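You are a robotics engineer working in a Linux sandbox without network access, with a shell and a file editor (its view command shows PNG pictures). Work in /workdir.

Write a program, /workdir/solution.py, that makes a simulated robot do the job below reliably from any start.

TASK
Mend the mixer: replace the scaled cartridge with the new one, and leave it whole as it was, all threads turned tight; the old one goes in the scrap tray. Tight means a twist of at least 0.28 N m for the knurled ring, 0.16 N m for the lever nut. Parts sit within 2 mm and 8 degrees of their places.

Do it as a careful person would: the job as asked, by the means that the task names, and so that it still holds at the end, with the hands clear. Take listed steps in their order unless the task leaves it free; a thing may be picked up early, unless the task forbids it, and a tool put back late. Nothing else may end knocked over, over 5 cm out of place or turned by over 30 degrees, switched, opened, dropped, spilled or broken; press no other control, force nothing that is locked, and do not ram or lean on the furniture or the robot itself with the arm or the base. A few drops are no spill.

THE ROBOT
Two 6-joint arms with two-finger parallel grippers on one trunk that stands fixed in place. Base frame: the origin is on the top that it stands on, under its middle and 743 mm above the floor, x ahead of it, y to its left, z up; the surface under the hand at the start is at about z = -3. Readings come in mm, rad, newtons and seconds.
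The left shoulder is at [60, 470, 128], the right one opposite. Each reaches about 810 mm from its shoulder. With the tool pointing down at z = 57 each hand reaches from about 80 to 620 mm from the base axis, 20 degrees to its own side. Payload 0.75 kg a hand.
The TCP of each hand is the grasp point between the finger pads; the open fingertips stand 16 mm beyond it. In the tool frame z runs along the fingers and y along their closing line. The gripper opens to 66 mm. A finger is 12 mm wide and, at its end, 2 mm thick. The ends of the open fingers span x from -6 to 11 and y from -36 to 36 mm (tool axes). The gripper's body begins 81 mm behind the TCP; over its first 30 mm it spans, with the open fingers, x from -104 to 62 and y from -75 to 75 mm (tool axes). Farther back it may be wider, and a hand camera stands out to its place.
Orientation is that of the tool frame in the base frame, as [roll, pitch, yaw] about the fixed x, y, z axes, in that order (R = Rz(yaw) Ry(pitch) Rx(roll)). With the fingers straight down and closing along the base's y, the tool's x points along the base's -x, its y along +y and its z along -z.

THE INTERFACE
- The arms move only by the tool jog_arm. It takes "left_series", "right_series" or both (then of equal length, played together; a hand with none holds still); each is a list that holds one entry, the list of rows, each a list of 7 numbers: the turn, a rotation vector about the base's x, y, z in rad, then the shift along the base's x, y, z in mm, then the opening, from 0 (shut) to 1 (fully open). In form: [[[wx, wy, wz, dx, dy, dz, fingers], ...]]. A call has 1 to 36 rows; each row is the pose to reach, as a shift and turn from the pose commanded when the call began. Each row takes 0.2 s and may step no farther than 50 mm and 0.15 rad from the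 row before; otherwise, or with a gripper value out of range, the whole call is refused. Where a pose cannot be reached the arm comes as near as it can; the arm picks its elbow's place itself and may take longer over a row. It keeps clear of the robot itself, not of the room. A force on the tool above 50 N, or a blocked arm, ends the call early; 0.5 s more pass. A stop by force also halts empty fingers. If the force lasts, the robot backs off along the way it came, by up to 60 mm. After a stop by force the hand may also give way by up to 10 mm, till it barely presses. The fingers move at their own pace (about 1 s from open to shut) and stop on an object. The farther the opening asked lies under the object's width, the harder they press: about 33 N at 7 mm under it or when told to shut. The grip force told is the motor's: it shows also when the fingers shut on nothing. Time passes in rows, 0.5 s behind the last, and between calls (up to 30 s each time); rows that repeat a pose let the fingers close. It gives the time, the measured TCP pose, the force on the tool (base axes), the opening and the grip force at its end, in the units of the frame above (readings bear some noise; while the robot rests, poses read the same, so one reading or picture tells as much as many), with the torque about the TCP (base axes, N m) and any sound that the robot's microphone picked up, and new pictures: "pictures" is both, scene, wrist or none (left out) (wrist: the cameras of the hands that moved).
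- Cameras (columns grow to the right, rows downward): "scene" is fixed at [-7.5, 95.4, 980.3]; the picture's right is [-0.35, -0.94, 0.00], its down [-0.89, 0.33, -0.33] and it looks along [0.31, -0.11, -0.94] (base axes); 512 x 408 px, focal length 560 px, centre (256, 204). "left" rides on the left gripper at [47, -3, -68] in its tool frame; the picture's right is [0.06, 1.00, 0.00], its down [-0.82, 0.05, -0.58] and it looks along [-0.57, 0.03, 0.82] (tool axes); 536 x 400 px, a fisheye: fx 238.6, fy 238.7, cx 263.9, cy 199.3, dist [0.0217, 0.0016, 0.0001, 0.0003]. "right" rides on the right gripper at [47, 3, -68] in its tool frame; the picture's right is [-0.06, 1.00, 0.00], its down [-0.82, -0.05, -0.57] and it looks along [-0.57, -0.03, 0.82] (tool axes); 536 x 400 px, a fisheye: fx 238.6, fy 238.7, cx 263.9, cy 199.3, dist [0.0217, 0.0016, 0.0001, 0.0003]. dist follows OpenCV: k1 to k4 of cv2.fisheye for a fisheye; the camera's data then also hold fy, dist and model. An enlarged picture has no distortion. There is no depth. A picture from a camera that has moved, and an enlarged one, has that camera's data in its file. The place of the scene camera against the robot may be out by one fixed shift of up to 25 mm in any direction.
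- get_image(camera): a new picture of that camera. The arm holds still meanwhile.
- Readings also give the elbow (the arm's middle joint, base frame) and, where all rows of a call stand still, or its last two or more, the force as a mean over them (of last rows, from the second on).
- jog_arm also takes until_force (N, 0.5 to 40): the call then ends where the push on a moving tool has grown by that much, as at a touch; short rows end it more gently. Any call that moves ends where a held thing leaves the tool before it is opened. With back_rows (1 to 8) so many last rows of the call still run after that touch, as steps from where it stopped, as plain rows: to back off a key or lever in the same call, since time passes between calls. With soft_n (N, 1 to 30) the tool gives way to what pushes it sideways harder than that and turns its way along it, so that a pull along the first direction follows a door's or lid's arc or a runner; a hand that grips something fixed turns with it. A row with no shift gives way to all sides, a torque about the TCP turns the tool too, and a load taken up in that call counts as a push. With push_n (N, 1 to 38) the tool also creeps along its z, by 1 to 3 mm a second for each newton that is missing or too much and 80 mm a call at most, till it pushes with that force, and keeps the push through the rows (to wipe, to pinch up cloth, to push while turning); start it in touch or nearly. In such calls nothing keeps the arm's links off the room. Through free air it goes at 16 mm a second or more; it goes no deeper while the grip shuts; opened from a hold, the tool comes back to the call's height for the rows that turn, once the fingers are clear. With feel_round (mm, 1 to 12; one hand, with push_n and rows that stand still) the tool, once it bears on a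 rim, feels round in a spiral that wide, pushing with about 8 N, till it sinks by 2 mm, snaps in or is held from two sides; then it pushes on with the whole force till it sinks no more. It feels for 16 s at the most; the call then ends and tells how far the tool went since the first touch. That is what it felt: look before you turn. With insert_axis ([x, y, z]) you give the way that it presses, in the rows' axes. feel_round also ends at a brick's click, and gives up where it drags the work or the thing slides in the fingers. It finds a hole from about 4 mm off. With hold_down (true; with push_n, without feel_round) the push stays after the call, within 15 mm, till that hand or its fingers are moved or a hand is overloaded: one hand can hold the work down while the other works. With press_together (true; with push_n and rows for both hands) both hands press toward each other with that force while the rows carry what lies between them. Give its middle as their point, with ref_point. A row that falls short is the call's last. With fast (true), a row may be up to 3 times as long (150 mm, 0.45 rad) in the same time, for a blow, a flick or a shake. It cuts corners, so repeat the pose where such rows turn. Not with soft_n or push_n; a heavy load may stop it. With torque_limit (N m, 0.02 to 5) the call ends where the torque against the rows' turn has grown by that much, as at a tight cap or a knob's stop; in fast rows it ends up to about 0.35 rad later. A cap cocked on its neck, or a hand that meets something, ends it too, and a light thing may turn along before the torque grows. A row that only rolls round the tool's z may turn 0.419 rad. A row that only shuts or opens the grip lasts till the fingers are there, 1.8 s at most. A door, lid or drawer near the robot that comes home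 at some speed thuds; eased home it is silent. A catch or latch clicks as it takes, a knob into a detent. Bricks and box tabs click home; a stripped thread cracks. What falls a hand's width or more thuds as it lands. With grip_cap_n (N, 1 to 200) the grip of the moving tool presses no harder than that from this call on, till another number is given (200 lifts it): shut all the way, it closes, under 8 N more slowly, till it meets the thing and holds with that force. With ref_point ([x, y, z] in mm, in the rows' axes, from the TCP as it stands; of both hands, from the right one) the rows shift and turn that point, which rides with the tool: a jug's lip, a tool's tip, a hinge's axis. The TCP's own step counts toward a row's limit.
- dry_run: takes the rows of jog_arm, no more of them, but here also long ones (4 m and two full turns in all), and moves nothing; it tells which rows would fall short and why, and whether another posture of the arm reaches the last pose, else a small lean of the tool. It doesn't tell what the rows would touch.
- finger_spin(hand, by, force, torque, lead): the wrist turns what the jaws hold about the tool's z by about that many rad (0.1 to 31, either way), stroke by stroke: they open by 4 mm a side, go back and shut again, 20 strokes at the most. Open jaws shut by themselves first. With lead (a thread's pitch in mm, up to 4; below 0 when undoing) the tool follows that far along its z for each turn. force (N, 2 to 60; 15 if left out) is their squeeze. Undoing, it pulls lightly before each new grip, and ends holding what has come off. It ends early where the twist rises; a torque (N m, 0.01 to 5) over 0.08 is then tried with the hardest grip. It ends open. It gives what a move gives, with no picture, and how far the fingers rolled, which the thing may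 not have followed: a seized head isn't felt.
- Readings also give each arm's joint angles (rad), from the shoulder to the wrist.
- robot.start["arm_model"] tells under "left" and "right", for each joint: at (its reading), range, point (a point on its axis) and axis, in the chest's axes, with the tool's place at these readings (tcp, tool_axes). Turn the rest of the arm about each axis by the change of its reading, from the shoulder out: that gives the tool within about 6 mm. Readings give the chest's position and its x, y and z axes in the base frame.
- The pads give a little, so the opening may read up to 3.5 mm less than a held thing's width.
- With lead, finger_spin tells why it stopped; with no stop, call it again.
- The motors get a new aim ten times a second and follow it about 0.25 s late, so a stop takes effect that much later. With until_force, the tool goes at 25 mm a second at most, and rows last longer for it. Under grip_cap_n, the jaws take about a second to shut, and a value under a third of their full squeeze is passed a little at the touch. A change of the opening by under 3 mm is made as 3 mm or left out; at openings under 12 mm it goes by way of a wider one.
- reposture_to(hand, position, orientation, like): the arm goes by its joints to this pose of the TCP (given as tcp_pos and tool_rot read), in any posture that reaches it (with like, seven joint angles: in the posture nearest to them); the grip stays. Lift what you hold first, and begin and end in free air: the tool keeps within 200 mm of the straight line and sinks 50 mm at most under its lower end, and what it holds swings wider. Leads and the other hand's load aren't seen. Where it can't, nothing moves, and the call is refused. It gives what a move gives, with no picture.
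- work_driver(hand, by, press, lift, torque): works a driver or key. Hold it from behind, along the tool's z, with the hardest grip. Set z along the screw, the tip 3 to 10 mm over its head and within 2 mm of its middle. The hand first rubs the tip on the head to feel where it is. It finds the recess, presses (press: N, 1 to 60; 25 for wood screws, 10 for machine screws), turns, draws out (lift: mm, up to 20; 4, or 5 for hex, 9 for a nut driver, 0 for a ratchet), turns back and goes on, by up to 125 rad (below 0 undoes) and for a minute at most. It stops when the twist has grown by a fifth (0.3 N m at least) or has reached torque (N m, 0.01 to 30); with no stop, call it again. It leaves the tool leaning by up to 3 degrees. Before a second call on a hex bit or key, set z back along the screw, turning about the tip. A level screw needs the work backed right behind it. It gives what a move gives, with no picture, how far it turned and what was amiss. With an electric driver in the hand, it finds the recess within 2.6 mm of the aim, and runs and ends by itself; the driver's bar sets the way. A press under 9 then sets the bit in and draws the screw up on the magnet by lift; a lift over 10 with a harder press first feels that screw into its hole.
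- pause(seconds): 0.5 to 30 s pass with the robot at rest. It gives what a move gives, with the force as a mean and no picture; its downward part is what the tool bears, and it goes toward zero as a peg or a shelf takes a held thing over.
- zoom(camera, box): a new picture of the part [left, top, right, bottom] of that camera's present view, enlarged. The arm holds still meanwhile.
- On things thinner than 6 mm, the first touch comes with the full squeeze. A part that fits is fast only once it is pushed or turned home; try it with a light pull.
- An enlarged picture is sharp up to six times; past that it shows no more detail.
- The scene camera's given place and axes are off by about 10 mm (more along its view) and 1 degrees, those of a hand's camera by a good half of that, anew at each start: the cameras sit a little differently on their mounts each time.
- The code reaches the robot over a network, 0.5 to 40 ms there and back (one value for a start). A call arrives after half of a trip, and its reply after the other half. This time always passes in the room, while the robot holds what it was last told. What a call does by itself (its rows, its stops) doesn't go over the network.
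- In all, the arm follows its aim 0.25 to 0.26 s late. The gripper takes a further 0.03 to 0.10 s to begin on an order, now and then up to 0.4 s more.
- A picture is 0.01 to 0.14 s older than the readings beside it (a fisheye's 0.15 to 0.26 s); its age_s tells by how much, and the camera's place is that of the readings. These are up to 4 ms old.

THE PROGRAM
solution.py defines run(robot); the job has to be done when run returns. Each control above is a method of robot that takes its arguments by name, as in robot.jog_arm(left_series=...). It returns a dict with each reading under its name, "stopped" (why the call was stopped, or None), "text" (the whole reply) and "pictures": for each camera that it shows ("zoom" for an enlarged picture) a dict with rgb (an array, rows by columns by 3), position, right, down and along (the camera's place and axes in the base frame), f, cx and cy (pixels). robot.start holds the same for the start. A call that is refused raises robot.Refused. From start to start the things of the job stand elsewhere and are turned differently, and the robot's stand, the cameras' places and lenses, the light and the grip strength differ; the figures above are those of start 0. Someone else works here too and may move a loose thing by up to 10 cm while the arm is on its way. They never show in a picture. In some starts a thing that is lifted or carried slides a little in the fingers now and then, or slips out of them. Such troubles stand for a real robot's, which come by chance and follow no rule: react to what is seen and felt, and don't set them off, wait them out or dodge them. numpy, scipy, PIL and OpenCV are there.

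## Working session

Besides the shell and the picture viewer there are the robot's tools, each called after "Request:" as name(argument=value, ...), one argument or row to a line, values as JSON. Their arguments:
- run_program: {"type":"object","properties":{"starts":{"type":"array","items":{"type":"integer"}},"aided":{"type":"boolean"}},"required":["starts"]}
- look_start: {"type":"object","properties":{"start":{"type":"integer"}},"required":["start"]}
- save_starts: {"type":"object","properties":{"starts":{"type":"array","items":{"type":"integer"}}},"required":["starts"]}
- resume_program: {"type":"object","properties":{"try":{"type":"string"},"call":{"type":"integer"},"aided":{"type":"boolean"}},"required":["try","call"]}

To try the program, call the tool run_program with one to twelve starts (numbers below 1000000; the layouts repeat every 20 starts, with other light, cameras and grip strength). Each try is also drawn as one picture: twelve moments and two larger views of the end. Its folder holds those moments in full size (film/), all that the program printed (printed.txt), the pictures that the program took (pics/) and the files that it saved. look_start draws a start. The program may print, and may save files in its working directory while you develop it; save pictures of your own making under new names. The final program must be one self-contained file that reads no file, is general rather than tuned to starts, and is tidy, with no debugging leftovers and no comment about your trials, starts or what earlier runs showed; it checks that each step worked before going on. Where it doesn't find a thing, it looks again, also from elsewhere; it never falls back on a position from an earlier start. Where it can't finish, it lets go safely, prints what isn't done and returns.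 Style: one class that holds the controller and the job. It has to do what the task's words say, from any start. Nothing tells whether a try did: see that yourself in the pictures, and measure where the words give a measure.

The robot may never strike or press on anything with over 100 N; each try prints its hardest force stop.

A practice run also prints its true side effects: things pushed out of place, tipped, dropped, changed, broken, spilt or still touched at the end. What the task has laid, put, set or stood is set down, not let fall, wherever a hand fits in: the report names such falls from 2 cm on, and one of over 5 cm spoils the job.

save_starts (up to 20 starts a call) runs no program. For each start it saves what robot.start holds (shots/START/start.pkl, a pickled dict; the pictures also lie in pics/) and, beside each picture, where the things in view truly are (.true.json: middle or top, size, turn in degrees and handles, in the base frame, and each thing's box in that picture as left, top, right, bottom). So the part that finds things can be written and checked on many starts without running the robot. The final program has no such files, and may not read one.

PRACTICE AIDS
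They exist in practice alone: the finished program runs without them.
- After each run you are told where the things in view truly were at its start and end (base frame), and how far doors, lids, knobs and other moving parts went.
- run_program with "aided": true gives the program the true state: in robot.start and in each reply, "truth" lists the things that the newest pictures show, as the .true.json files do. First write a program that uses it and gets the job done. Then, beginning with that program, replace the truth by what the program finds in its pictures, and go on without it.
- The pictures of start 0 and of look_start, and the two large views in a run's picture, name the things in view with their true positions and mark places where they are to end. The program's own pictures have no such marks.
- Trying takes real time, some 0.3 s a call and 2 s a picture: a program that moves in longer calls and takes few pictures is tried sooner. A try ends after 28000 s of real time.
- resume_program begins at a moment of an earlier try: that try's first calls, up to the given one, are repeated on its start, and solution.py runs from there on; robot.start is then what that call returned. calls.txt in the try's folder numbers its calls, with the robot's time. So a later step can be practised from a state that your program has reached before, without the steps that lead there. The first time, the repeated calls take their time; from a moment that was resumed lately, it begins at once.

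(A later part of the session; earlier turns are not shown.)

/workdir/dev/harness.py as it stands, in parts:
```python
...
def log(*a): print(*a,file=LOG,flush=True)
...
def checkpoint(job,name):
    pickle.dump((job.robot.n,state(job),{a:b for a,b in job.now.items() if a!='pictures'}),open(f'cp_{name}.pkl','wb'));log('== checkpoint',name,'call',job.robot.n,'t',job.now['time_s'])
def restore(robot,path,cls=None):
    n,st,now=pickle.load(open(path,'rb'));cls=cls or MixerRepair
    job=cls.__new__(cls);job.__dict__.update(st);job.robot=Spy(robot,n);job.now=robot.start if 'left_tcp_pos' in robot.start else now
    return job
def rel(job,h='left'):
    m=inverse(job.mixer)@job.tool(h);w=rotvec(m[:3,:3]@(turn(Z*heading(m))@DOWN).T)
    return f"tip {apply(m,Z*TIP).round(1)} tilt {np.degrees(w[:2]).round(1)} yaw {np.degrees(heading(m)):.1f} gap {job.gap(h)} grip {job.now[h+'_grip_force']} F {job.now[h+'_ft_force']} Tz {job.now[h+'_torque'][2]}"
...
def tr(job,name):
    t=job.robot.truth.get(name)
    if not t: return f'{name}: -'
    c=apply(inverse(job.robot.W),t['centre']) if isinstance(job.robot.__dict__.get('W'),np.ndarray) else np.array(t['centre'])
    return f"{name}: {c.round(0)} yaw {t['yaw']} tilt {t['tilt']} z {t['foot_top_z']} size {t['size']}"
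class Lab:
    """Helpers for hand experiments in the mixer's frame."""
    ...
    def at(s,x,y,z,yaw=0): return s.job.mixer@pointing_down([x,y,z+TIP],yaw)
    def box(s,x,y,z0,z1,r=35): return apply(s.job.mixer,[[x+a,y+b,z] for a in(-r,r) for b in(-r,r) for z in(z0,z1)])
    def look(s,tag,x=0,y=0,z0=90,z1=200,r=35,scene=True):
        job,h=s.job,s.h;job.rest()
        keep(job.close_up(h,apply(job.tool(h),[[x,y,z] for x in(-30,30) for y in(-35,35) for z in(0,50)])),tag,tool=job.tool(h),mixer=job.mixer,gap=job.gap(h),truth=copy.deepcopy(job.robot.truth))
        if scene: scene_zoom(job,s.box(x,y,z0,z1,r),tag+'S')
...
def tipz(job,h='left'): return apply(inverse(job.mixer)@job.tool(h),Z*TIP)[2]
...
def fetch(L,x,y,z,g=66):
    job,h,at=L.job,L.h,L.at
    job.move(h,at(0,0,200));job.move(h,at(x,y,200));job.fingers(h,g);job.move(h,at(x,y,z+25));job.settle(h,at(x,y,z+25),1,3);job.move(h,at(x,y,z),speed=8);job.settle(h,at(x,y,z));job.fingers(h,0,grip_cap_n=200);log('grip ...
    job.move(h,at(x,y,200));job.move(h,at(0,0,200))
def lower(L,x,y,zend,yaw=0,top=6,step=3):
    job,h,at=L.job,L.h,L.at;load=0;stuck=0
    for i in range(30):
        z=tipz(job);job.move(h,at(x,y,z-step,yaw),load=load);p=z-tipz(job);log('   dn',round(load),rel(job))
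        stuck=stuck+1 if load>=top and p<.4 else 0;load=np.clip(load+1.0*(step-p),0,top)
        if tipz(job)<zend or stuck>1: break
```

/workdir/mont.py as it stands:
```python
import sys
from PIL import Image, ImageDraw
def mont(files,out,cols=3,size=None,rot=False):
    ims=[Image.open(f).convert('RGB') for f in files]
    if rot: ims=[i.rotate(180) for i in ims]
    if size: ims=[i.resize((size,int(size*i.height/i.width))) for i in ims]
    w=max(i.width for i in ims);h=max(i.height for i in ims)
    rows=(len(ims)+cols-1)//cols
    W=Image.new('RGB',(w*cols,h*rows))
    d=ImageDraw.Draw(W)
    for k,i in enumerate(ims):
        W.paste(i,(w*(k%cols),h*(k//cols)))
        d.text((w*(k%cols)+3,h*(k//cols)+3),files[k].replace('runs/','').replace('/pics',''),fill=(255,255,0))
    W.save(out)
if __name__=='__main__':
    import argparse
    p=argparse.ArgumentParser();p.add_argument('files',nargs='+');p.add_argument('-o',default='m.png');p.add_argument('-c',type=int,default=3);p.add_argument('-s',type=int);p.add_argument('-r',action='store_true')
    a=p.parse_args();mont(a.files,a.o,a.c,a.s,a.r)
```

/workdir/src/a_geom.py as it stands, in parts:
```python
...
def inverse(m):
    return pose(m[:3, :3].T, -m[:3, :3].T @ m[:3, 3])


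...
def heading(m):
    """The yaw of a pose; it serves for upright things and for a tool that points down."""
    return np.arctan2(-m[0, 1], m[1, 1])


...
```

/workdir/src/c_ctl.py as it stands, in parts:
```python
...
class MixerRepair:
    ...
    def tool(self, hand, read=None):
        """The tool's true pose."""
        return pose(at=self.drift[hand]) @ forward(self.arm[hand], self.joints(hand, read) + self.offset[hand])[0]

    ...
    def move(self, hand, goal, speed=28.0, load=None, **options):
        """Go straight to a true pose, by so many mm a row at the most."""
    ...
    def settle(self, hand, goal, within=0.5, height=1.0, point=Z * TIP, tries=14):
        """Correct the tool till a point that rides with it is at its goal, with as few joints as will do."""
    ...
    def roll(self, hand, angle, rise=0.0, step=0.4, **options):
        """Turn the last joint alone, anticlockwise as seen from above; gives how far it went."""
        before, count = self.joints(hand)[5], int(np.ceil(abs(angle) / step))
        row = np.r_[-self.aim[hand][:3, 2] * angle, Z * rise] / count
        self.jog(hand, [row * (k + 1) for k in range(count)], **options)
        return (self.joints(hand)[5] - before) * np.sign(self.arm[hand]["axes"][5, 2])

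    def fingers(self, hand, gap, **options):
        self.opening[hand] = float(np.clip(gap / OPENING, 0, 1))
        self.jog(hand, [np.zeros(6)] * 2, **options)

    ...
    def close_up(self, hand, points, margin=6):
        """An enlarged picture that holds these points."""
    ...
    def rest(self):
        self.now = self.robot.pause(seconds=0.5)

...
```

```bash
cd /workdir && cat src/c_ctl.py; cat dev/harness.py; cat solution.py
```

```text
# ---------------------------------------------------------------- the job

class MixerRepair:
    """Controls both arms and carries out the repair."""

    def __init__(self, robot):
        self.robot = robot
        self.now = robot.start
        self.lens, self.arm, self.given_mount, self.mount = {}, {}, {}, {}
        self.offset, self.drift, self.aim, self.extra_sag, self.extra_play, self.opening = {}, {}, {}, {}, {}, {}
        for hand in ("left", "right"):
            model = robot.start["arm_model"][hand]
            self.arm[hand] = {
                "chest": np.array(robot.start["chest position"]),
                "at": np.array(model["at"])[JOINTS], "range": np.array(model["range"])[JOINTS],
                "axes": unit(np.array(model["axis"])[JOINTS]), "points": np.array(model["point"])[JOINTS],
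                "tool": pose(orthonormal(model["tool_axes"]), model["tcp"])}
            self.lens[hand] = robot.start["pictures"][hand]
            self.given_mount[hand] = inverse(self.read_tool(hand)) @ given_pose(self.lens[hand])
            self.mount[hand] = self.given_mount[hand]
            self.offset[hand], self.drift[hand], self.opening[hand] = np.zeros(6), np.zeros(3), 1.0
            self.extra_sag[hand], self.extra_play[hand] = np.zeros(6), np.zeros(6)
            read = self.read_tool(hand)
            self.aim[hand] = pointing_down(read[:3, 3] + 4 * Z, np.round(heading(read), 1))
        self.mixer = None

    # ------------------------------------------------------------ where the tool is

    def read_tool(self, hand):
        return pose(Rotation.from_euler("xyz", self.now[hand + "_tool_rot"]).as_matrix(), self.now[hand + "_tcp_pos"])

    def joints(self, hand, read=None):
        """The motors' angles, taken from the read pose, which has more digits."""
        read = self.read_tool(hand) if read is None else read
        return joints_for(self.arm[hand], read, np.array(self.now[hand + "_joint angles"])[JOINTS])[0]

    def tool(self, hand, read=None):
        """The tool's true pose."""
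        return pose(at=self.drift[hand]) @ forward(self.arm[hand], self.joints(hand, read) + self.offset[hand])[0]

    def gap(self, hand):
        return self.now[hand + "_finger_gap"]

    def solve(self, hand, goal):
        """The motors' angles for a true pose, and by how many mm they miss it."""
        arm, q = self.arm[hand], self.joints(hand) + self.offset[hand]
        now = self.tool(hand)
        bearing = [np.arctan2(*(m[:3, 3] - arm["points"][0])[1::-1]) for m in (now, goal)]
        swing = wrap(bearing[1] - bearing[0])
        q[0] += swing * arm["axes"][0, 2]
        roll = (wrap(heading(goal) - heading(now)) - swing) * np.sign(arm["axes"][5, 2])
        q[5] = wrap(q[5] + roll)
        q, miss = joints_for(arm, pose(at=-self.drift[hand]) @ goal, q)
        return q - self.offset[hand], miss

    # ------------------------------------------------------------ moving

    def dead_band(self, hand, q):
        """How far ahead of each joint its command rests, and by how much more it must lead to move it."""
        reach = abs(forward(self.arm[hand], q)[1][2])
        sag = np.array([0, 5.6 - 0.051 * reach[1], -0.03 * reach[2], 0, 0, 0])
        play = np.array([3, 0.03 * reach[1] - 1, 0.028 * reach[2], 2, 2, 4])
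        return sag / 1000 + self.extra_sag[hand], np.maximum(play / 1000 + self.extra_play[hand], 0)

    def jog(self, hand, rows, **options):
        """Play rows of a turn and a shift, and keep track of the commanded pose."""
        rows = [[*map(float, row), self.opening[hand]] for row in rows]
        self.now = self.robot.jog_arm(**{hand + "_series": [rows]}, **options)
        aim = self.aim[hand]
        self.aim[hand] = pose(turn(rows[-1][:3]) @ aim[:3, :3], aim[:3, 3] + rows[-1][3:6])
        if self.now["stopped"]:
            q = self.joints(hand)
            self.aim[hand] = forward(self.arm[hand], q + self.dead_band(hand, q)[0])[0]

    def follow(self, hand, path, load=None, **options):
        """Lead the joints through these angles, bearing down with so many newtons.

        With no load given the tool is in free air, and what is left over corrects the dead bands.
        """
        held, side, aims = self.joints(hand), np.zeros(6), []
        for q in path:
            moving = abs(q - held) > 0.001
            side, held = np.where(moving, np.sign(q - held), side), np.where(moving, q, held)
            sag, play = self.dead_band(hand, held)
            strain = -forward(self.arm[hand], held)[1][2] * (load or 0) * COMPLIANCE
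            aims.append(forward(self.arm[hand], held + sag + side * play + strain)[0])
        first = difference(aims[0], self.aim[hand])
        count = int(max(np.linalg.norm(first[:3]) / 48, np.linalg.norm(first[3:]) / 0.145)) + 1
        aims[:0] = [pose(turn(-first[3:] * k / count) @ aims[0][:3, :3], aims[0][:3, 3] - first[:3] * k / count)
                    for k in range(count - 1, 0, -1)]
        for k in range(0, len(aims), 30):
            self.jog(hand, [np.roll(difference(m, self.aim[hand]), 3) for m in aims[k:k + 30]], **options)
            if self.now["stopped"]:
                return False
        if load is None:
            left = np.clip(held - self.joints(hand), -0.012, 0.012)
            self.extra_sag[hand] = np.clip(self.extra_sag[hand] + 0.25 * left, -0.015, 0.015)
            self.extra_play[hand] = np.clip(self.extra_play[hand] + 0.08 * left * side, -0.005, 0.004)
        return True

    def move(self, hand, goal, speed=28.0, load=None, **options):
        """Go straight to a true pose, by so many mm a row at the most."""
        arm, start, q = self.arm[hand], self.tool(hand), self.joints(hand)
        step = self.solve(hand, goal)[0] - q
        roll = step[0] * arm["axes"][0, 2] + step[5] * np.sign(arm["axes"][5, 2])
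        roll += wrap(heading(goal) - heading(start) - roll)
        lean = rotvec(turn(-Z * roll) @ goal[:3, :3] @ start[:3, :3].T)
        shift = goal[:3, 3] - start[:3, 3]
        count = 3 + int(1.3 * max(np.linalg.norm(shift) / speed, (abs(roll) + np.linalg.norm(lean)) / 0.11))
        share, path = np.linspace(0, 1, count + 1)[1:], []
        for s in share - 0.25 * np.sin(2 * np.pi * share) / (2 * np.pi):
            between = pose(turn(Z * roll * s) @ turn(lean * s) @ start[:3, :3], start[:3, 3] + shift * s - self.drift[hand])
            q = joints_for(arm, between, q + self.offset[hand])[0] - self.offset[hand]
            path.append(q)
        return self.follow(hand, path, load, **options)

    def settle(self, hand, goal, within=0.5, height=1.0, point=Z * TIP, tries=14):
        """Correct the tool till a point that rides with it is at its goal, with as few joints as will do."""
        limits = np.array([within, within, height, 0.012, 0.012, 0.014])

        def excess(miss):
            return max(np.linalg.norm(part) for part in np.split(miss / limits, [2, 3, 5]))
        for _ in range(tries):
            now, q = self.tool(hand), self.joints(hand)
            miss = np.r_[apply(goal, point) - apply(now, point), difference(goal, now)[3:]]
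            if excess(miss) < 1:
                return True
            jac = forward(self.arm[hand], q + self.offset[hand])[1]
            jac[:3] += np.cross(jac[3:].T, now[:3, :3] @ point).T
            for used in ([3, 4, 5], [0, 3, 4, 5], [0, 2, 3, 4, 5], [0, 1, 2, 3, 4, 5]):
                step = np.zeros(6)
                step[used] = np.linalg.lstsq(jac[:, used] / limits[:, None], miss / limits, rcond=None)[0]
                if excess(miss - jac @ step) < 0.75:
                    break
            self.follow(hand, [q + step * s for s in (0.6, 0.9, 1)])
        return False

    def roll(self, hand, angle, rise=0.0, step=0.4, **options):
        """Turn the last joint alone, anticlockwise as seen from above; gives how far it went."""
        before, count = self.joints(hand)[5], int(np.ceil(abs(angle) / step))
        row = np.r_[-self.aim[hand][:3, 2] * angle, Z * rise] / count
        self.jog(hand, [row * (k + 1) for k in range(count)], **options)
        return (self.joints(hand)[5] - before) * np.sign(self.arm[hand]["axes"][5, 2])

    def fingers(self, hand, gap, **options):
        self.opening[hand] = float(np.clip(gap / OPENING, 0, 1))
        self.jog(hand, [np.zeros(6)] * 2, **options)

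    # ------------------------------------------------------------ looking

    def with_pose(self, hand, pic):
        """The picture with its camera's true pose, and the motors' angles when it was taken."""
        read = given_pose(pic) @ inverse(self.given_mount[hand])
        return dict(pic, pose=self.tool(hand, read) @ self.mount[hand], joints=self.joints(hand, read))

    def wide(self, hand):
        return self.with_pose(hand, self.robot.get_image(camera=hand)["pictures"][hand])

    def close_up(self, hand, points, margin=6):
        """An enlarged picture that holds these points."""
        pixels = project(self.lens[hand], apply(inverse(self.tool(hand) @ self.mount[hand]), points))
        size = np.array(self.lens[hand]["rgb"].shape[1::-1])
        low = np.clip(pixels.min(0) - margin, 0, size - 20)
        high = np.clip(pixels.max(0) + margin, low + 20, size)
        box = [int(v) for v in (*low, *high)]
        return self.with_pose(hand, self.robot.zoom(camera=hand, box=box)["pictures"]["zoom"])

    def rest(self):
        self.now = self.robot.pause(seconds=0.5)

    # ------------------------------------------------------------ calibration

    def calibrate_camera(self, hand):
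        """Find how the camera sits on the hand from the outline of the fingers."""
        shots = []
        for gap in (24, 54):
            self.fingers(hand, gap)
            self.rest()
            shots.append((self.close_up(hand, apply(self.tool(hand), finger_outline(gap)[0]), 18), self.gap(hand)))
        self.fingers(hand, OPENING)
        mount, share = fit_mount(shots, self.given_mount[hand])
        if share > 0.5:
            self.mount[hand] = mount
        return share > 0.5

    def plate_corners(self):
        return apply(self.mixer, [[x * PLATE[0], y * PLATE[1], PLATE[2]] for x in (-1, 1) for y in (-1, 1)])

    def fit_arm(self, hand, views, mount):
        """Fit the joints' offsets, the camera's mount and the mixer's place to views of the mixer."""
        marks = np.array([[0, 0, 0], [0, 0, DISC_HEIGHT], [0, 80, 0]])
        tips = apply(inverse(mount), [[0, -30, TIP], [0, 30, TIP]])

        def misses(x):
            camera, mixer = nudge(mount, x[6:12]), nudge(self.mixer, np.r_[0, 0, x[12:]])
            seen = [apply(forward(self.arm[hand], q + x[:6] / 100)[0] @ camera @ m, marks) - apply(mixer, marks)
                    for q, m in views]
            return np.r_[np.ravel(seen), x[:6] / 6, x[6:9] / 0.6, np.ravel(apply(camera, tips) - apply(mount, tips)) * 3]
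        x = least_squares(misses, np.r_[self.offset[hand] * 100, np.zeros(10)], loss="soft_l1", f_scale=0.5).x
        self.offset[hand], self.mount[hand] = x[:6] / 100, nudge(mount, x[6:12])
        self.mixer = nudge(self.mixer, np.r_[0, 0, x[12:]])

    def calibrate_arm(self, hand):
        """Look at the mixer from several poses, to learn how the arm's readings err."""
        views, mount = [], self.mount[hand]
        for x, y, z, yaw in ((0, 0, 245, 0), (0, 0, 215, 0), (0, 0, 215, -1.6), (-10, 0, 215, -3.1), (-40, 20, 250, -2.6),
                             (30, 60, 260, 0.5), (50, -20, 225, 0), (0, -45, 225, -0.5), (0, 0, 200, 0)):
            self.move(hand, self.mixer @ pointing_down([x, y, z], yaw))
            self.rest()
            span = 8 if len(views) > 1 else 30
            pic = self.close_up(hand, np.vstack([self.plate_corners(), apply(self.mixer, circle(14, DISC_HEIGHT)[0])]), span)
            seen = fit_mixer(pic, inverse(pic["pose"]) @ self.mixer, span)
            if seen is not None:
                views.append((pic["joints"], seen))
                self.fit_arm(hand, views, mount)
        return len(views) >= 4

    def check_drift(self, hand):
        """Take out what error is left at this pose, by the plate's rim."""
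        self.rest()
        pic = self.close_up(hand, self.plate_corners(), 8)
        seen = fit_plate(pic, inverse(pic["pose"]) @ self.mixer, 4.5)
        if seen is not None:
            self.drift[hand] = self.drift[hand] + self.mixer[:3, 3] - (pic["pose"] @ seen)[:3, 3]
        return seen is not None
"""Development wrapper: logs calls, keeps checkpoints and pictures."""
import sys,pickle,time,traceback,copy,os
import mixer
from mixer import *
np.set_printoptions(precision=2,suppress=True,linewidth=220)
LOG=open('log.txt','w')
def log(*a): print(*a,file=LOG,flush=True)
class Spy:
    def __init__(s,robot,n=0): s._r=robot;s.start=robot.start;s.Refused=robot.Refused;s.n=n;s.truth={};s.hist=[];s._t(robot.start)
    def _t(s,r):
        for t in r.get('truth') or []:
            if 'centre' in t: s.truth[t['name']]=t
    def __getattr__(s,name):
        f=getattr(s._r,name)
        def g(**k):
            s.n+=1
            r=f(**k);s._t(r)
            s.hist.append((s.n,name,k,{a:b for a,b in r.items() if a!='pictures'}))
            if name not in('jog_arm','zoom','pause','get_image') or r.get('stopped') or any(o in k for o in('push_n','until_force','torque_limit','soft_n')):
                extra=[l for l in r['text'].split('\n') if not l.startswith(('left_','right_','chest','time_s','left joints','right joints','truth'))]
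                log(f'  [{s.n}]',name,{a:b for a,b in k.items() if 'series' not in a},'stopped:',r.get('stopped'),'|',' / '.join(extra)[:400])
            return r
        return g
def state(job): return {k:copy.deepcopy(v) for k,v in job.__dict__.items() if k not in('robot','now') and not callable(v)}
def checkpoint(job,name):
    pickle.dump((job.robot.n,state(job),{a:b for a,b in job.now.items() if a!='pictures'}),open(f'cp_{name}.pkl','wb'));log('== checkpoint',name,'call',job.robot.n,'t',job.now['time_s'])
def restore(robot,path,cls=None):
    n,st,now=pickle.load(open(path,'rb'));cls=cls or MixerRepair
    job=cls.__new__(cls);job.__dict__.update(st);job.robot=Spy(robot,n);job.now=robot.start if 'left_tcp_pos' in robot.start else now
    return job
def rel(job,h='left'):
    m=inverse(job.mixer)@job.tool(h);w=rotvec(m[:3,:3]@(turn(Z*heading(m))@DOWN).T)
    return f"tip {apply(m,Z*TIP).round(1)} tilt {np.degrees(w[:2]).round(1)} yaw {np.degrees(heading(m)):.1f} gap {job.gap(h)} grip {job.now[h+'_grip_force']} F {job.now[h+'_ft_force']} Tz {job.now[h+'_torque'][2]}"
SHOTS=[]
def keep(pic,tag,**k):
    SHOTS.append(dict(tag=tag,pic=pic,**k));pickle.dump(SHOTS,open('shots.pkl','wb'))
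    cv2.imwrite(f's{len(SHOTS):02d}_{tag}.png',pic['rgb'][...,::-1])
def scene_zoom(job,P,tag,margin=4):
    sc=job.__dict__.get('scene') or job.robot.start['pictures']['scene']
    uv=project(sc,apply(inverse(given_pose(sc)),P));lo=uv.min(0)-margin;hi=uv.max(0)+margin
    keep(job.robot.zoom(camera='scene',box=[int(v) for v in(*np.maximum(lo,0),*np.minimum(hi,[512,408]))])['pictures']['zoom'],tag)
def tr(job,name):
    t=job.robot.truth.get(name)
    if not t: return f'{name}: -'
    c=apply(inverse(job.robot.W),t['centre']) if isinstance(job.robot.__dict__.get('W'),np.ndarray) else np.array(t['centre'])
    return f"{name}: {c.round(0)} yaw {t['yaw']} tilt {t['tilt']} z {t['foot_top_z']} size {t['size']}"
class Lab:
    """Helpers for hand experiments in the mixer's frame."""
    def __init__(s,job,start,h='left'):
        s.job=job;s.h=h;job.scene=pickle.load(open(f'/workdir/shots/{start}/start.pkl','rb'))['pictures']['scene']
    def at(s,x,y,z,yaw=0): return s.job.mixer@pointing_down([x,y,z+TIP],yaw)
    def box(s,x,y,z0,z1,r=35): return apply(s.job.mixer,[[x+a,y+b,z] for a in(-r,r) for b in(-r,r) for z in(z0,z1)])
    def look(s,tag,x=0,y=0,z0=90,z1=200,r=35,scene=True):
        job,h=s.job,s.h;job.rest()
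        keep(job.close_up(h,apply(job.tool(h),[[x,y,z] for x in(-30,30) for y in(-35,35) for z in(0,50)])),tag,tool=job.tool(h),mixer=job.mixer,gap=job.gap(h),truth=copy.deepcopy(job.robot.truth))
        if scene: scene_zoom(job,s.box(x,y,z0,z1,r),tag+'S')
    def down(s,x,y,z,yaw=0):
        job,h=s.job,s.h
        job.move(h,s.at(x,y,z+15,yaw));job.settle(h,s.at(x,y,z+8,yaw),1.5,2)
        job.move(h,s.at(x,y,z-1,yaw),speed=4);log('down',rel(job))

def truth_mixer(job):
    t=job.robot.truth['dome cover'];return upright([t['centre'][0],t['centre'][1],t['foot_top_z'][0]-108],np.radians(t['yaw']+90))
def tipz(job,h='left'): return apply(inverse(job.mixer)@job.tool(h),Z*TIP)[2]
def unscrew(L,z,width,pitch,name):
    job,h,at=L.job,L.h,L.at
    job.move(h,at(0,0,z+25));job.roll(h,-3.5);job.fingers(h,width+14);job.settle(h,at(0,0,z+25,-3.5),1,3);job.move(h,at(0,0,z,-3.5),speed=8)
    for i in range(8):
        n=job.robot.n;ok=job.settle(h,at(0,0,z,-3.5),0.8,1.3);n=job.robot.n-n
        job.fingers(h,0,grip_cap_n=200);z0=tipz(job);log('grip',ok,n,rel(job),job.now['time_s'])
        job.move(h,pose(at=Z*1.5)@job.tool(h),load=0)
        a=job.roll(h,4.9,pitch*4.9/6.28);z1=tipz(job);log('turned',round(a,2),rel(job))
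        job.move(h,pose(at=Z*6)@job.tool(h),load=0);log('pull',round(tipz(job)-z1,1),round(tipz(job)-z0,1),rel(job))
        if tipz(job)-z0>4.5: return True
        job.move(h,job.tool(h),load=0);job.fingers(h,width+12);job.roll(h,-a);z+=pitch*4.9/6.28
def fetch(L,x,y,z,g=66):
    job,h,at=L.job,L.h,L.at
    job.move(h,at(0,0,200));job.move(h,at(x,y,200));job.fingers(h,g);job.move(h,at(x,y,z+25));job.settle(h,at(x,y,z+25),1,3);job.move(h,at(x,y,z),speed=8);job.settle(h,at(x,y,z));job.fingers(h,0,grip_cap_n=200);log('grip',rel(job))
    job.move(h,at(x,y,200));job.move(h,at(0,0,200))
def lower(L,x,y,zend,yaw=0,top=6,step=3):
    job,h,at=L.job,L.h,L.at;load=0;stuck=0
    for i in range(30):
        z=tipz(job);job.move(h,at(x,y,z-step,yaw),load=load);p=z-tipz(job);log('   dn',round(load),rel(job))
        stuck=stuck+1 if load>=top and p<.4 else 0;load=np.clip(load+1.0*(step-p),0,top)
        if tipz(job)<zend or stuck>1: break
import sys; sys.path.insert(0,'/workdir/dev')
from harness import *
def run(robot):
    job=restore(robot,'/workdir/runs/023_start5/cp_in.pkl');h='left';R=job.robot
    L=Lab(job,5);at,look,down=L.at,L.look,L.down
    fetch(L,58.6,190.8,10);job.move(h,at(0,0,175));look('ring');job.roll(h,1.4);job.settle(h,at(0,0,175,1.4),1,3);job.move(h,at(0,0,138,1.4),speed=6);job.settle(h,at(0,0,138,1.4),.5,2);look('ring')
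    checkpoint(job,'ringabove')
    lower(L,0,0,105,1.4);look('ringon');log(tr(job,'knurled ring'))
    done=False
    for i in range(6):
        job.move(h,at(0,0,tipz(job)-1.5,1.4),load=3);tot=0
        while tot>-4.8:
            a=-1.2 if i<2 else -.15
            t=job.roll(h,a,a*1.5/6.28);tot+=a;log(i,round(tot,2),round(t,3),rel(job))
            if job.now['left_torque'][2]>.15: done=True;break
        if done: break
        z=tipz(job);job.move(h,job.tool(h),load=0);job.fingers(h,53);job.close_up(h,L.box(0,0,100,120));log(tr(job,'knurled ring'));job.roll(h,-tot);job.settle(h,at(0,0,max(z,112),1.4),.7,1);job.fingers(h,0)
    checkpoint(job,'ringsnug')
    for i in range(14):
        t=job.roll(h,-.03);job.rest();log(round(t,3),rel(job),[l for l in job.now['text'].split('\n') if 'sound' in l or 'torque' in l][:1])
    job.close_up(h,L.box(0,0,100,120));log(tr(job,'knurled ring'))
    for i in range(4):
        t=job.roll(h,-.15);log(round(t,3),rel(job),[l for l in job.now['text'].split('\n') if 'sound' in l]);job.close_up(h,L.box(0,0,100,120));log(tr(job,'knurled ring'))
```

View /workdir/start0/pics/000_scene.png

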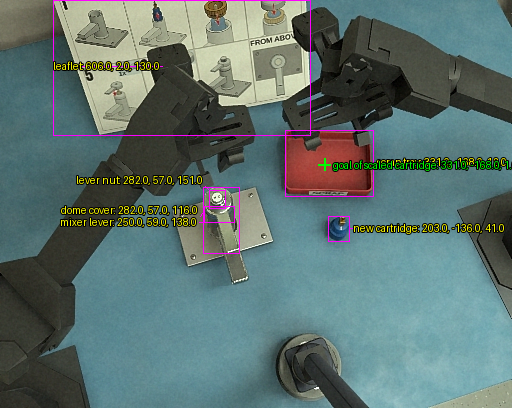

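```bash
cd /workdir && ls runs runs/024_start5 runs/019_start5 shots/5 shots/5/pics && cat shots/5/pics/*scene*.true.json | head -c 5000; tail -30 runs/024_start5/log.txt
```

```text
runs:
002_start0
003_start0
004_start0
004_start6
005_start0
005_start1
005_start5
006_start5
006_start6
007_start5
008_start5
009_start5
010_start5
011_start5
012_start5
013_start5
014_start5
015_start5
016_start5
017_start5
017_start6
018_start5
019_start5
020_start5
021_start5
022_start5
023_start5
024_start5

runs/019_start5:
calls.txt
cp_old.pkl
cp_ringoff.pkl
film.png
log.txt
printed.txt
s01_nut.png
s02_nutS.png
s03_lever.png
s04_leverS.png
s05_dome.png
s06_domeS.png
s07_ring.png
s08_ringS.png
s09_ringpark.png
s10_ringparkS.png
s11_old.png
s12_oldS.png
s13_old2.png
s14_old2S.png
shots.pkl
solution.py

runs/024_start5:
calls.txt
cp_ringabove.pkl
cp_ringsnug.pkl
film
film.png
log.txt
pics
printed.txt
s01_ring.png
s02_ringS.png
s03_ring.png
s04_ringS.png
s05_ringon.png
s06_ringonS.png
shots.pkl
solution.py

shots/5:
pics
start.pkl

shots/5/pics:
000_left.json
000_left.png
000_left.true.json
000_right.json
000_right.png
000_right.true.json
000_scene.json
000_scene.png
000_scene.true.json
{"time_s": 0.0, "things": [{"name": "new cartridge", "centre": [273.0, -53.0, 42.0], "size": [35.0, 35.0, 87.0], "yaw": -56.0, "tilt": 0, "foot_top_z": [-1.0, 85.0], "box": [288, 257, 308, 302]}, {"name": "mixer lever", "centre": [288.0, 76.0, 139.0], "size": [48.0, 113.0, 22.0], "yaw": -85.0, "tilt": 1, "foot_top_z": [127.0, 151.0], "box": [205, 238, 261, 273]}, {"name": "dome cover", "centre": [321.0, 79.0, 117.0], "size": [48.0, 48.0, 21.0], "yaw": -85.0, "tilt": 0, "foot_top_z": [107.0, 128.0], "box": [206, 256, 235, 272]}, {"name": "lever nut", "centre": [321.0, 79.0, 153.0], "size": [24.0, 24.0, 15.0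], "yaw": 29.0, "tilt": 0, "foot_top_z": [146.0, 160.0], "box": [212, 233, 227, 248]}, {"name": "scrap tray", "top": [459.0, -159.0, 3.0], "size": [154.0, 114.0], "yaw": -158.0}, {"name": "leaflet", "centre": [547.0, 210.0, 131.0], "size": [420.0, 193.0, 265.0], "yaw": -84.0, "tilt": 0, "foot_top_z": [-1.0, 264.0], "box": [0, 122, 211, 354]}, {"name": "scrap tray", "centre": [459.0, -159.0, 14.0], "size": [160.0, 120.0, 30.0], "yaw": -158.0, "tilt": 0, "foot_top_z": [-1.0, 29.0], "box": [232, 196, 323, 253]}]}3 -3.75 -0.148 tip [ -0.4  -1.2 110.9] tilt [0.2 0.1] yaw -134.0 gap 40.1 grip 30.4 F [-5.1, 6.1, 1.2] Tz 0.04
3 -3.9 -0.151 tip [ -0.5  -1.  110.8] tilt [0.3 0.2] yaw -142.6 gap 40.1 grip 31.0 F [-6.3, 7.5, -0.5] Tz 0.05
3 -4.05 -0.148 tip [ -0.6  -0.9 110.8] tilt [0.4 0.2] yaw -151.1 gap 40.1 grip 30.6 F [-3.8, 7.2, 2.2] Tz 0.08
3 -4.2 -0.152 tip [ -0.7  -0.8 110.7] tilt [0.4 0.2] yaw -159.8 gap 40.1 grip 31.1 F [-3.4, 4.9, 3.9] Tz 0.1
3 -4.35 -0.156 tip [ -0.7  -0.7 110.7] tilt [0.4 0.2] yaw -168.8 gap 40.1 grip 30.3 F [-5.5, 7.1, 2.1] Tz 0.04
3 -4.5 -0.102 tip [ -0.7  -0.6 110.6] tilt [0.4 0.3] yaw -174.6 gap 40.1 grip 30.7 F [-3.8, 4.1, 5.8] Tz 0.46
== checkpoint ringsnug call 459 t 550.2
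-0.019 tip [ -0.8  -0.5 110.4] tilt [0.4 0.3] yaw -175.8 gap 40.1 grip 30.9 F [-3.2, 0.6, 9.5] Tz 0.52 ['left_torque: [-0.27, 0.12, 0.52]']
-0.018 tip [ -0.9  -0.4 110.4] tilt [0.5 0.3] yaw -177.0 gap 40.1 grip 30.5 F [-3.2, 3.4, 6.9] Tz 0.62 ['left_torque: [0.19, 0.02, 0.62]']
-0.017 tip [ -0.8  -0.5 110.4] tilt [0.5 0.4] yaw -178.1 gap 40.1 grip 31.2 F [-2.9, 1.8, 7.2] Tz 0.75 ['left_torque: [0.34, 0.1, 0.75]']
-0.037 tip [ -0.3  -0.4 110.4] tilt [0.4 0.4] yaw 179.8 gap 40.1 grip 30.7 F [-5.5, 6.8, 2.8] Tz 0.62 ['left_torque: [-0.23, 0.09, 0.62]']
-0.021 tip [  0.4  -0.4 110.3] tilt [0.4 0.3] yaw 178.3 gap 40.1 grip 31.2 F [-2.6, 2.1, 5.3] Tz 0.69 ['left_torque: [-0.08, 0.12, 0.69]']
-0.03 tip [  0.9  -0.3 110.3] tilt [0.3 0.3] yaw 176.4 gap 40.1 grip 30.8 F [-3.0, 3.7, 1.4] Tz 0.67 ['left_torque: [0.23, 0.08, 0.67]']
-0.047 tip [  1.6  -0.5 110.2] tilt [0.4 0.1] yaw 173.5 gap 39.7 grip 29.4 F [-3.7, 4.0, 2.4] Tz 0.46 ['left_torque: [0.13, 0.08, 0.46]']
-0.026 tip [  2.1  -0.7 110.2] tilt [0.2 0.2] yaw 171.9 gap 39.6 grip 29.1 F [-1.8, 0.9, 0.4] Tz 0.5 ['left_torque: [0.33, 0.04, 0.5]']
-0.015 tip [  2.5  -0.9 110.2] tilt [ 0.2 -0. ] yaw 170.7 gap 39.6 grip 29.2 F [-2.0, 3.1, 1.0] Tz 0.58 ['left_torque: [0.15, 0.11, 0.58]']
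-0.016 tip [  2.7  -1.  110.1] tilt [ 0.3 -0.1] yaw 169.6 gap 39.6 grip 29.1 F [-2.8, 3.3, 0.3] Tz 0.65 ['left_torque: [-0.07, 0.07, 0.65]']
-0.027 tip [  2.9  -1.  110.2] tilt [0.1 0. ] yaw 168.0 gap 39.6 grip 29.1 F [0.4, -1.2, 1.2] Tz 0.66 ['left_torque: [0.17, 0.01, 0.66]']
-0.023 tip [  3.4  -1.  110.3] tilt [ 0.2 -0.1] yaw 166.4 gap 39.6 grip 29.5 F [0.4, -0.4, 2.6] Tz 0.68 ['left_torque: [-0.07, 0.07, 0.68]']
-0.029 tip [  3.2  -1.  110.3] tilt [0.1 0.1] yaw 164.6 gap 39.5 grip 28.5 F [-2.6, 1.9, 1.3] Tz 0.69 ['left_torque: [-0.32, 0.05, 0.69]']
-0.024 tip [  3.7  -1.1 110.3] tilt [0.  0.1] yaw 162.9 gap 39.6 grip 29.0 F [-0.4, -1.2, 3.6] Tz 0.73 ['left_torque: [0.22, 0.1, 0.73]']
knurled ring: [321.  79. 108.] yaw 70.0 tilt 0 z [99.0, 117.0] size [41.0, 41.0, 18.0]
-0.164 tip [  5.8  -3.1 110.2] tilt [-0.5 -0.5] yaw 153.5 gap 38.8 grip 27.0 F [1.2, -1.1, -0.1] Tz 0.53 []
knurled ring: [321.  79. 108.] yaw 70.0 tilt 0 z [99.0, 117.0] size [41.0, 41.0, 18.0]
-0.157 tip [  7.9  -5.6 110.2] tilt [-1.  -0.9] yaw 144.5 gap 38.0 grip 24.1 F [4.0, -6.7, 0.2] Tz 0.43 []
knurled ring: [321.  79. 108.] yaw 70.0 tilt 0 z [99.0, 117.0] size [41.0, 41.0, 18.0]
-0.119 tip [  8.9  -8.2 110.3] tilt [-1.5 -1.1] yaw 137.7 gap 36.2 grip 25.5 F [9.2, -13.3, 0.8] Tz 0.7 []
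knurled ring: [321.  79. 108.] yaw 70.0 tilt 0 z [99.0, 117.0] size [41.0, 41.0, 18.0]
-0.168 tip [  9.2 -11.8 110.3] tilt [-2.3 -1.4] yaw 127.9 gap 33.1 grip 30.3 F [12.8, -18.9, -0.2] Tz 0.56 []
knurled ring: [321.  79. 108.] yaw 69.0 tilt 0 z [99.0, 117.0] size [41.0, 41.0, 18.0]
```

```bash
cd /workdir && ls runs/00[2-5]*/ | head -80; python mont.py runs/019_start5/s*.png -c 5 -s 380
```

```text
runs/002_start0/:
calls.txt
film.png
printed.txt
solution.py

runs/003_start0/:
calls.txt
film.png
printed.txt
solution.py

runs/004_start0/:
calls.txt
film.png
log.txt
printed.txt
solution.py

runs/004_start6/:
calls.txt
film.png
log.txt
printed.txt
solution.py

runs/005_start0/:
calls.txt
data.pkl
film.png
log.txt
printed.txt
solution.py

runs/005_start1/:
calls.txt
data.pkl
film.png
log.txt
printed.txt
solution.py

runs/005_start5/:
calls.txt
data.pkl
film.png
log.txt
printed.txt
solution.py
```

View /workdir/m.png

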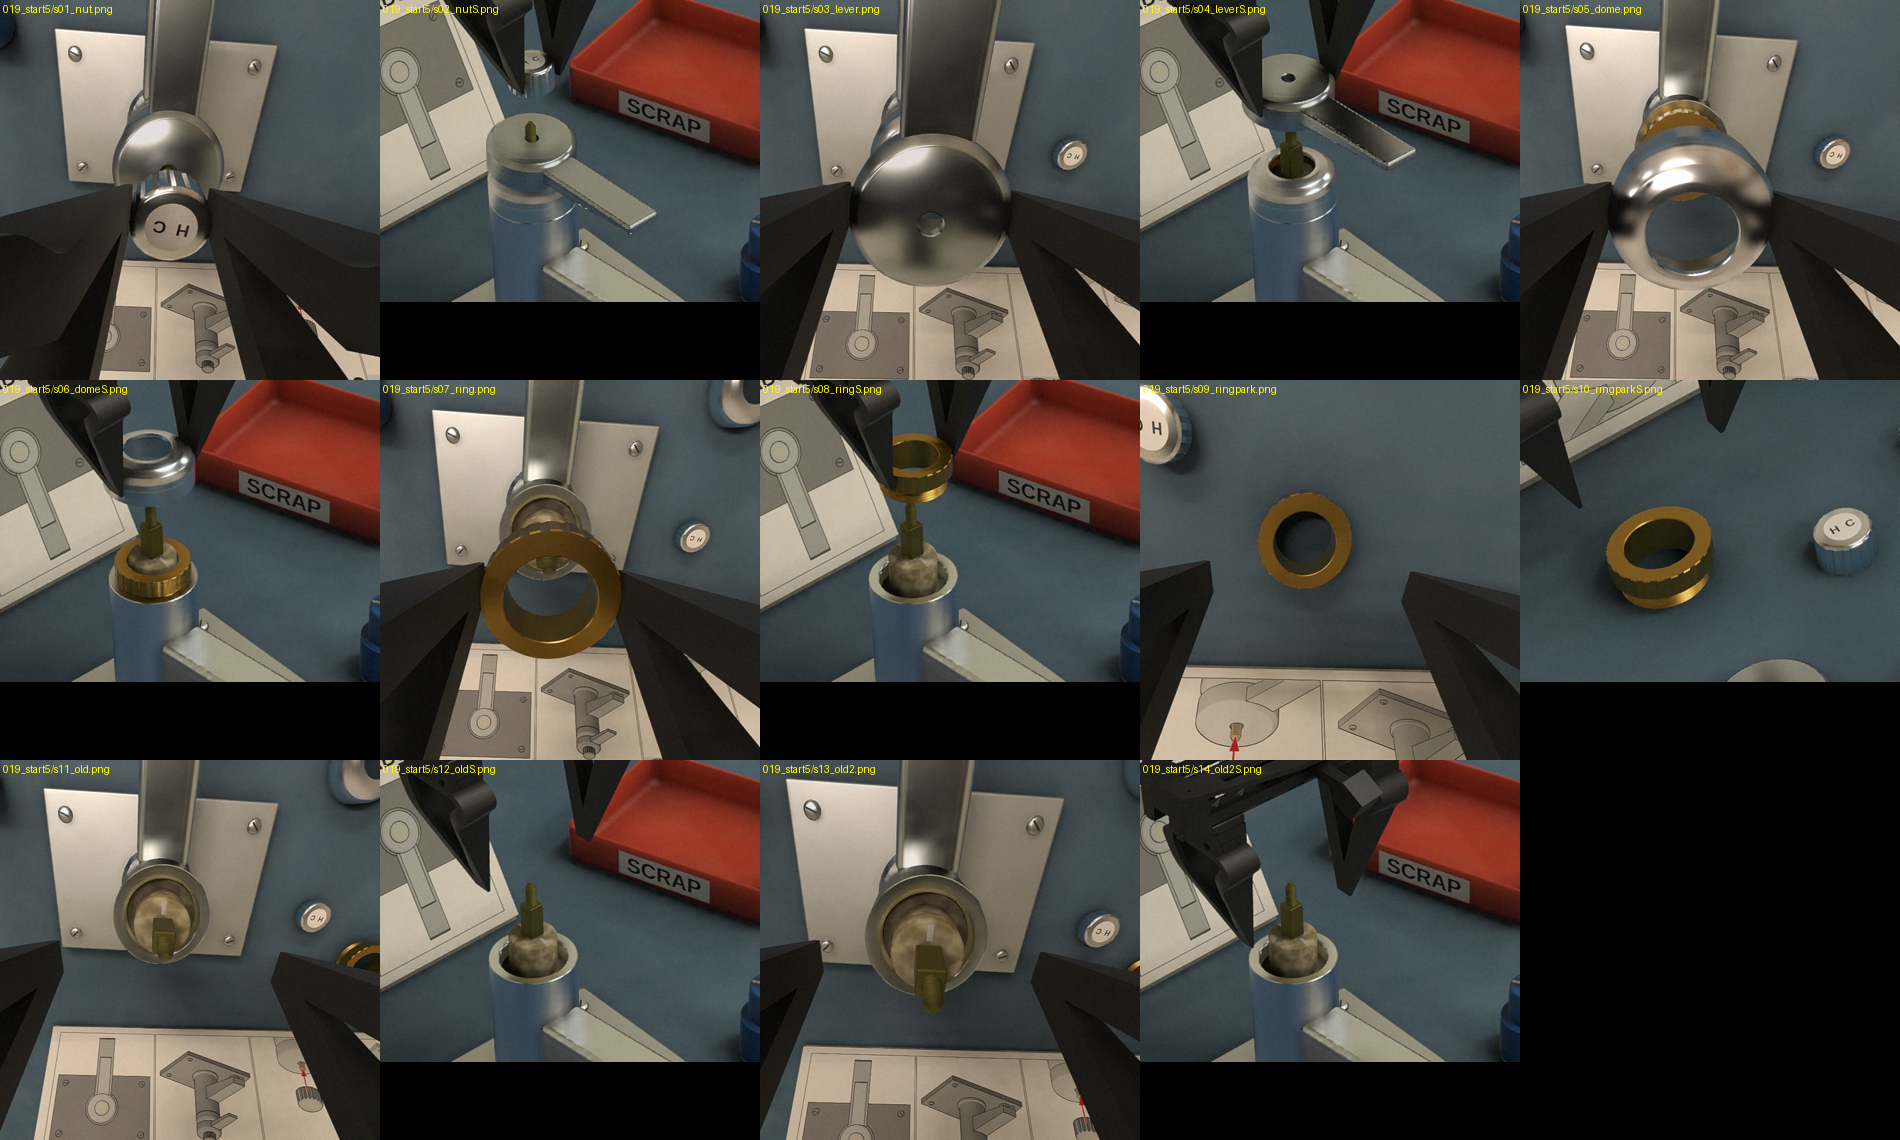

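```bash
cd /workdir && cat > solution.py <<'EOF'
import sys; sys.path.insert(0,'/workdir/dev')
from harness import *
def run(robot):
    job=restore(robot,'/workdir/runs/024_start5/cp_ringsnug.pkl');h='left';R=job.robot
    L=Lab(job,5);at,look,down=L.at,L.look,L.down
    job.roll(h,.05);job.fingers(h,54);y=heading(inverse(job.mixer)@job.tool(h));log(rel(job))
    job.move(h,at(0,0,200,y));job.roll(h,-y if y<0 else 2*np.pi-y);look('ringdone')
    checkpoint(job,'ringdone')
    fetch(L,-80.5,130.8,3.5);job.move(h,at(0,0,175));look('dome');job.settle(h,at(0,0,175),1,3);job.move(h,at(0,0,135),speed=6);job.settle(h,at(0,0,135),.5,2);look('dome')
    lower(L,0,0,105);look('domeon');log(tr(job,'dome cover'))
    job.move(h,job.tool(h),load=0);job.fingers(h,62);job.move(h,at(0,0,200));look('domedone');log(tr(job,'dome cover'))
    checkpoint(job,'domedone')
    fetch(L,-39.4,200.2,4.5);job.move(h,at(0,0,175));job.settle(h,at(0,0,168),.5,2);look('lever');log(tr(job,'mixer lever'))
    checkpoint(job,'leverabove')
    lower(L,0,0,125);look('leveron');log(tr(job,'mixer lever'))
    job.move(h,job.tool(h),load=0);job.fingers(h,62);job.move(h,at(0,0,200));look('leverdone');log(tr(job,'mixer lever'))
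    checkpoint(job,'leverdone')
    fetch(L,19.2,129.9,3);job.move(h,at(0,0,175));job.roll(h,1.4);job.settle(h,at(0,0,166,1.4),.4,2);look('nut');log(tr(job,'lever nut'))
    checkpoint(job,'nutabove')
    lower(L,0,0,145,1.4);look('nuton');log(tr(job,'lever nut'))
    done=False
    for i in range(8):
        job.move(h,at(0,0,tipz(job)-1.5,1.4),load=3);tot=0
        while tot>-4.7:
            a=-1.2 if i<3 else -.15
            t=job.roll(h,a,a*1/6.28);tot+=a;log(i,round(tot,2),round(t,3),rel(job))
            if job.now['left_torque'][2]>.13: done=True;break
        if done: break
        z=tipz(job);job.move(h,job.tool(h),load=0);job.fingers(h,36);job.close_up(h,L.box(0,0,140,160));log(tr(job,'lever nut'),tr(job,'mixer lever'));job.roll(h,-tot);job.settle(h,at(0,0,max(z,151.5),1.4),.7,1);job.fingers(h,0)
        if i==2: checkpoint(job,'nutin')
    checkpoint(job,'nutsnug')
    for i in range(14):
        t=job.roll(h,-.03);job.rest();log(round(t,3),rel(job),[l for l in job.now['text'].split('\n') if 'sound' in l][:1])
    job.close_up(h,L.box(0,0,140,160));log(tr(job,'lever nut'),tr(job,'mixer lever'))
    for i in range(4):
        t=job.roll(h,-.15);log(round(t,3),rel(job),[l for l in job.now['text'].split('\n') if 'sound' in l]);job.close_up(h,L.box(0,0,140,160));log(tr(job,'lever nut'),tr(job,'mixer lever'))
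EOF
```

```text
(no output)
```

Request:
resume_program(
  try="024_start5",
  call=459,
  aided=true,
)

```text
start 5: the program ran to its end; ended at 856 s after 307 calls; force stops 0; side effects: mixer nut is still touched; picture: runs/025_start5/film.png
truly, at the start (base frame, mm): new cartridge middle [273.0, -53.0, 42.0], turned -56.0 degrees; mixer lever middle [288.0, 76.0, 139.0], turned -85.0 degrees; dome cover middle [321.0, 79.0, 117.0], turned -85.0 degrees; lever nut middle [321.0, 79.0, 153.0], turned 29.0 degrees; scrap tray top [459.0, -159.0, 3.0], turned -158.0 degrees; leaflet middle [547.0, 210.0, 131.0], turned -84.0 degrees; scrap tray middle [459.0, -159.0, 14.0], turned -158.0 degrees
truly, at the end (base frame, mm): new cartridge middle [273.0, -53.0, 42.0], turned -56.0 degrees; mixer lever middle [288.0, 74.0, 139.0], turned -82.0 degrees; knurled ring middle [321.0, 79.0, 108.0], turned 75.0 degrees; dome cover middle [320.0, 79.0, 118.0], turned -86.0 degrees; lever nut middle [321.0, 79.0, 153.0], turned -41.0 degrees; scaled cartridge middle [321.0, 79.0, 112.0], turned -86.0 degrees; scrap tray top [459.0, -159.0, 3.0], turned -158.0 degrees; leaflet middle [547.0, 210.0, 131.0], turned -84.0 degrees; scrap tray middle [459.0, -159.0, 14.0], turned -158.0 degrees
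```

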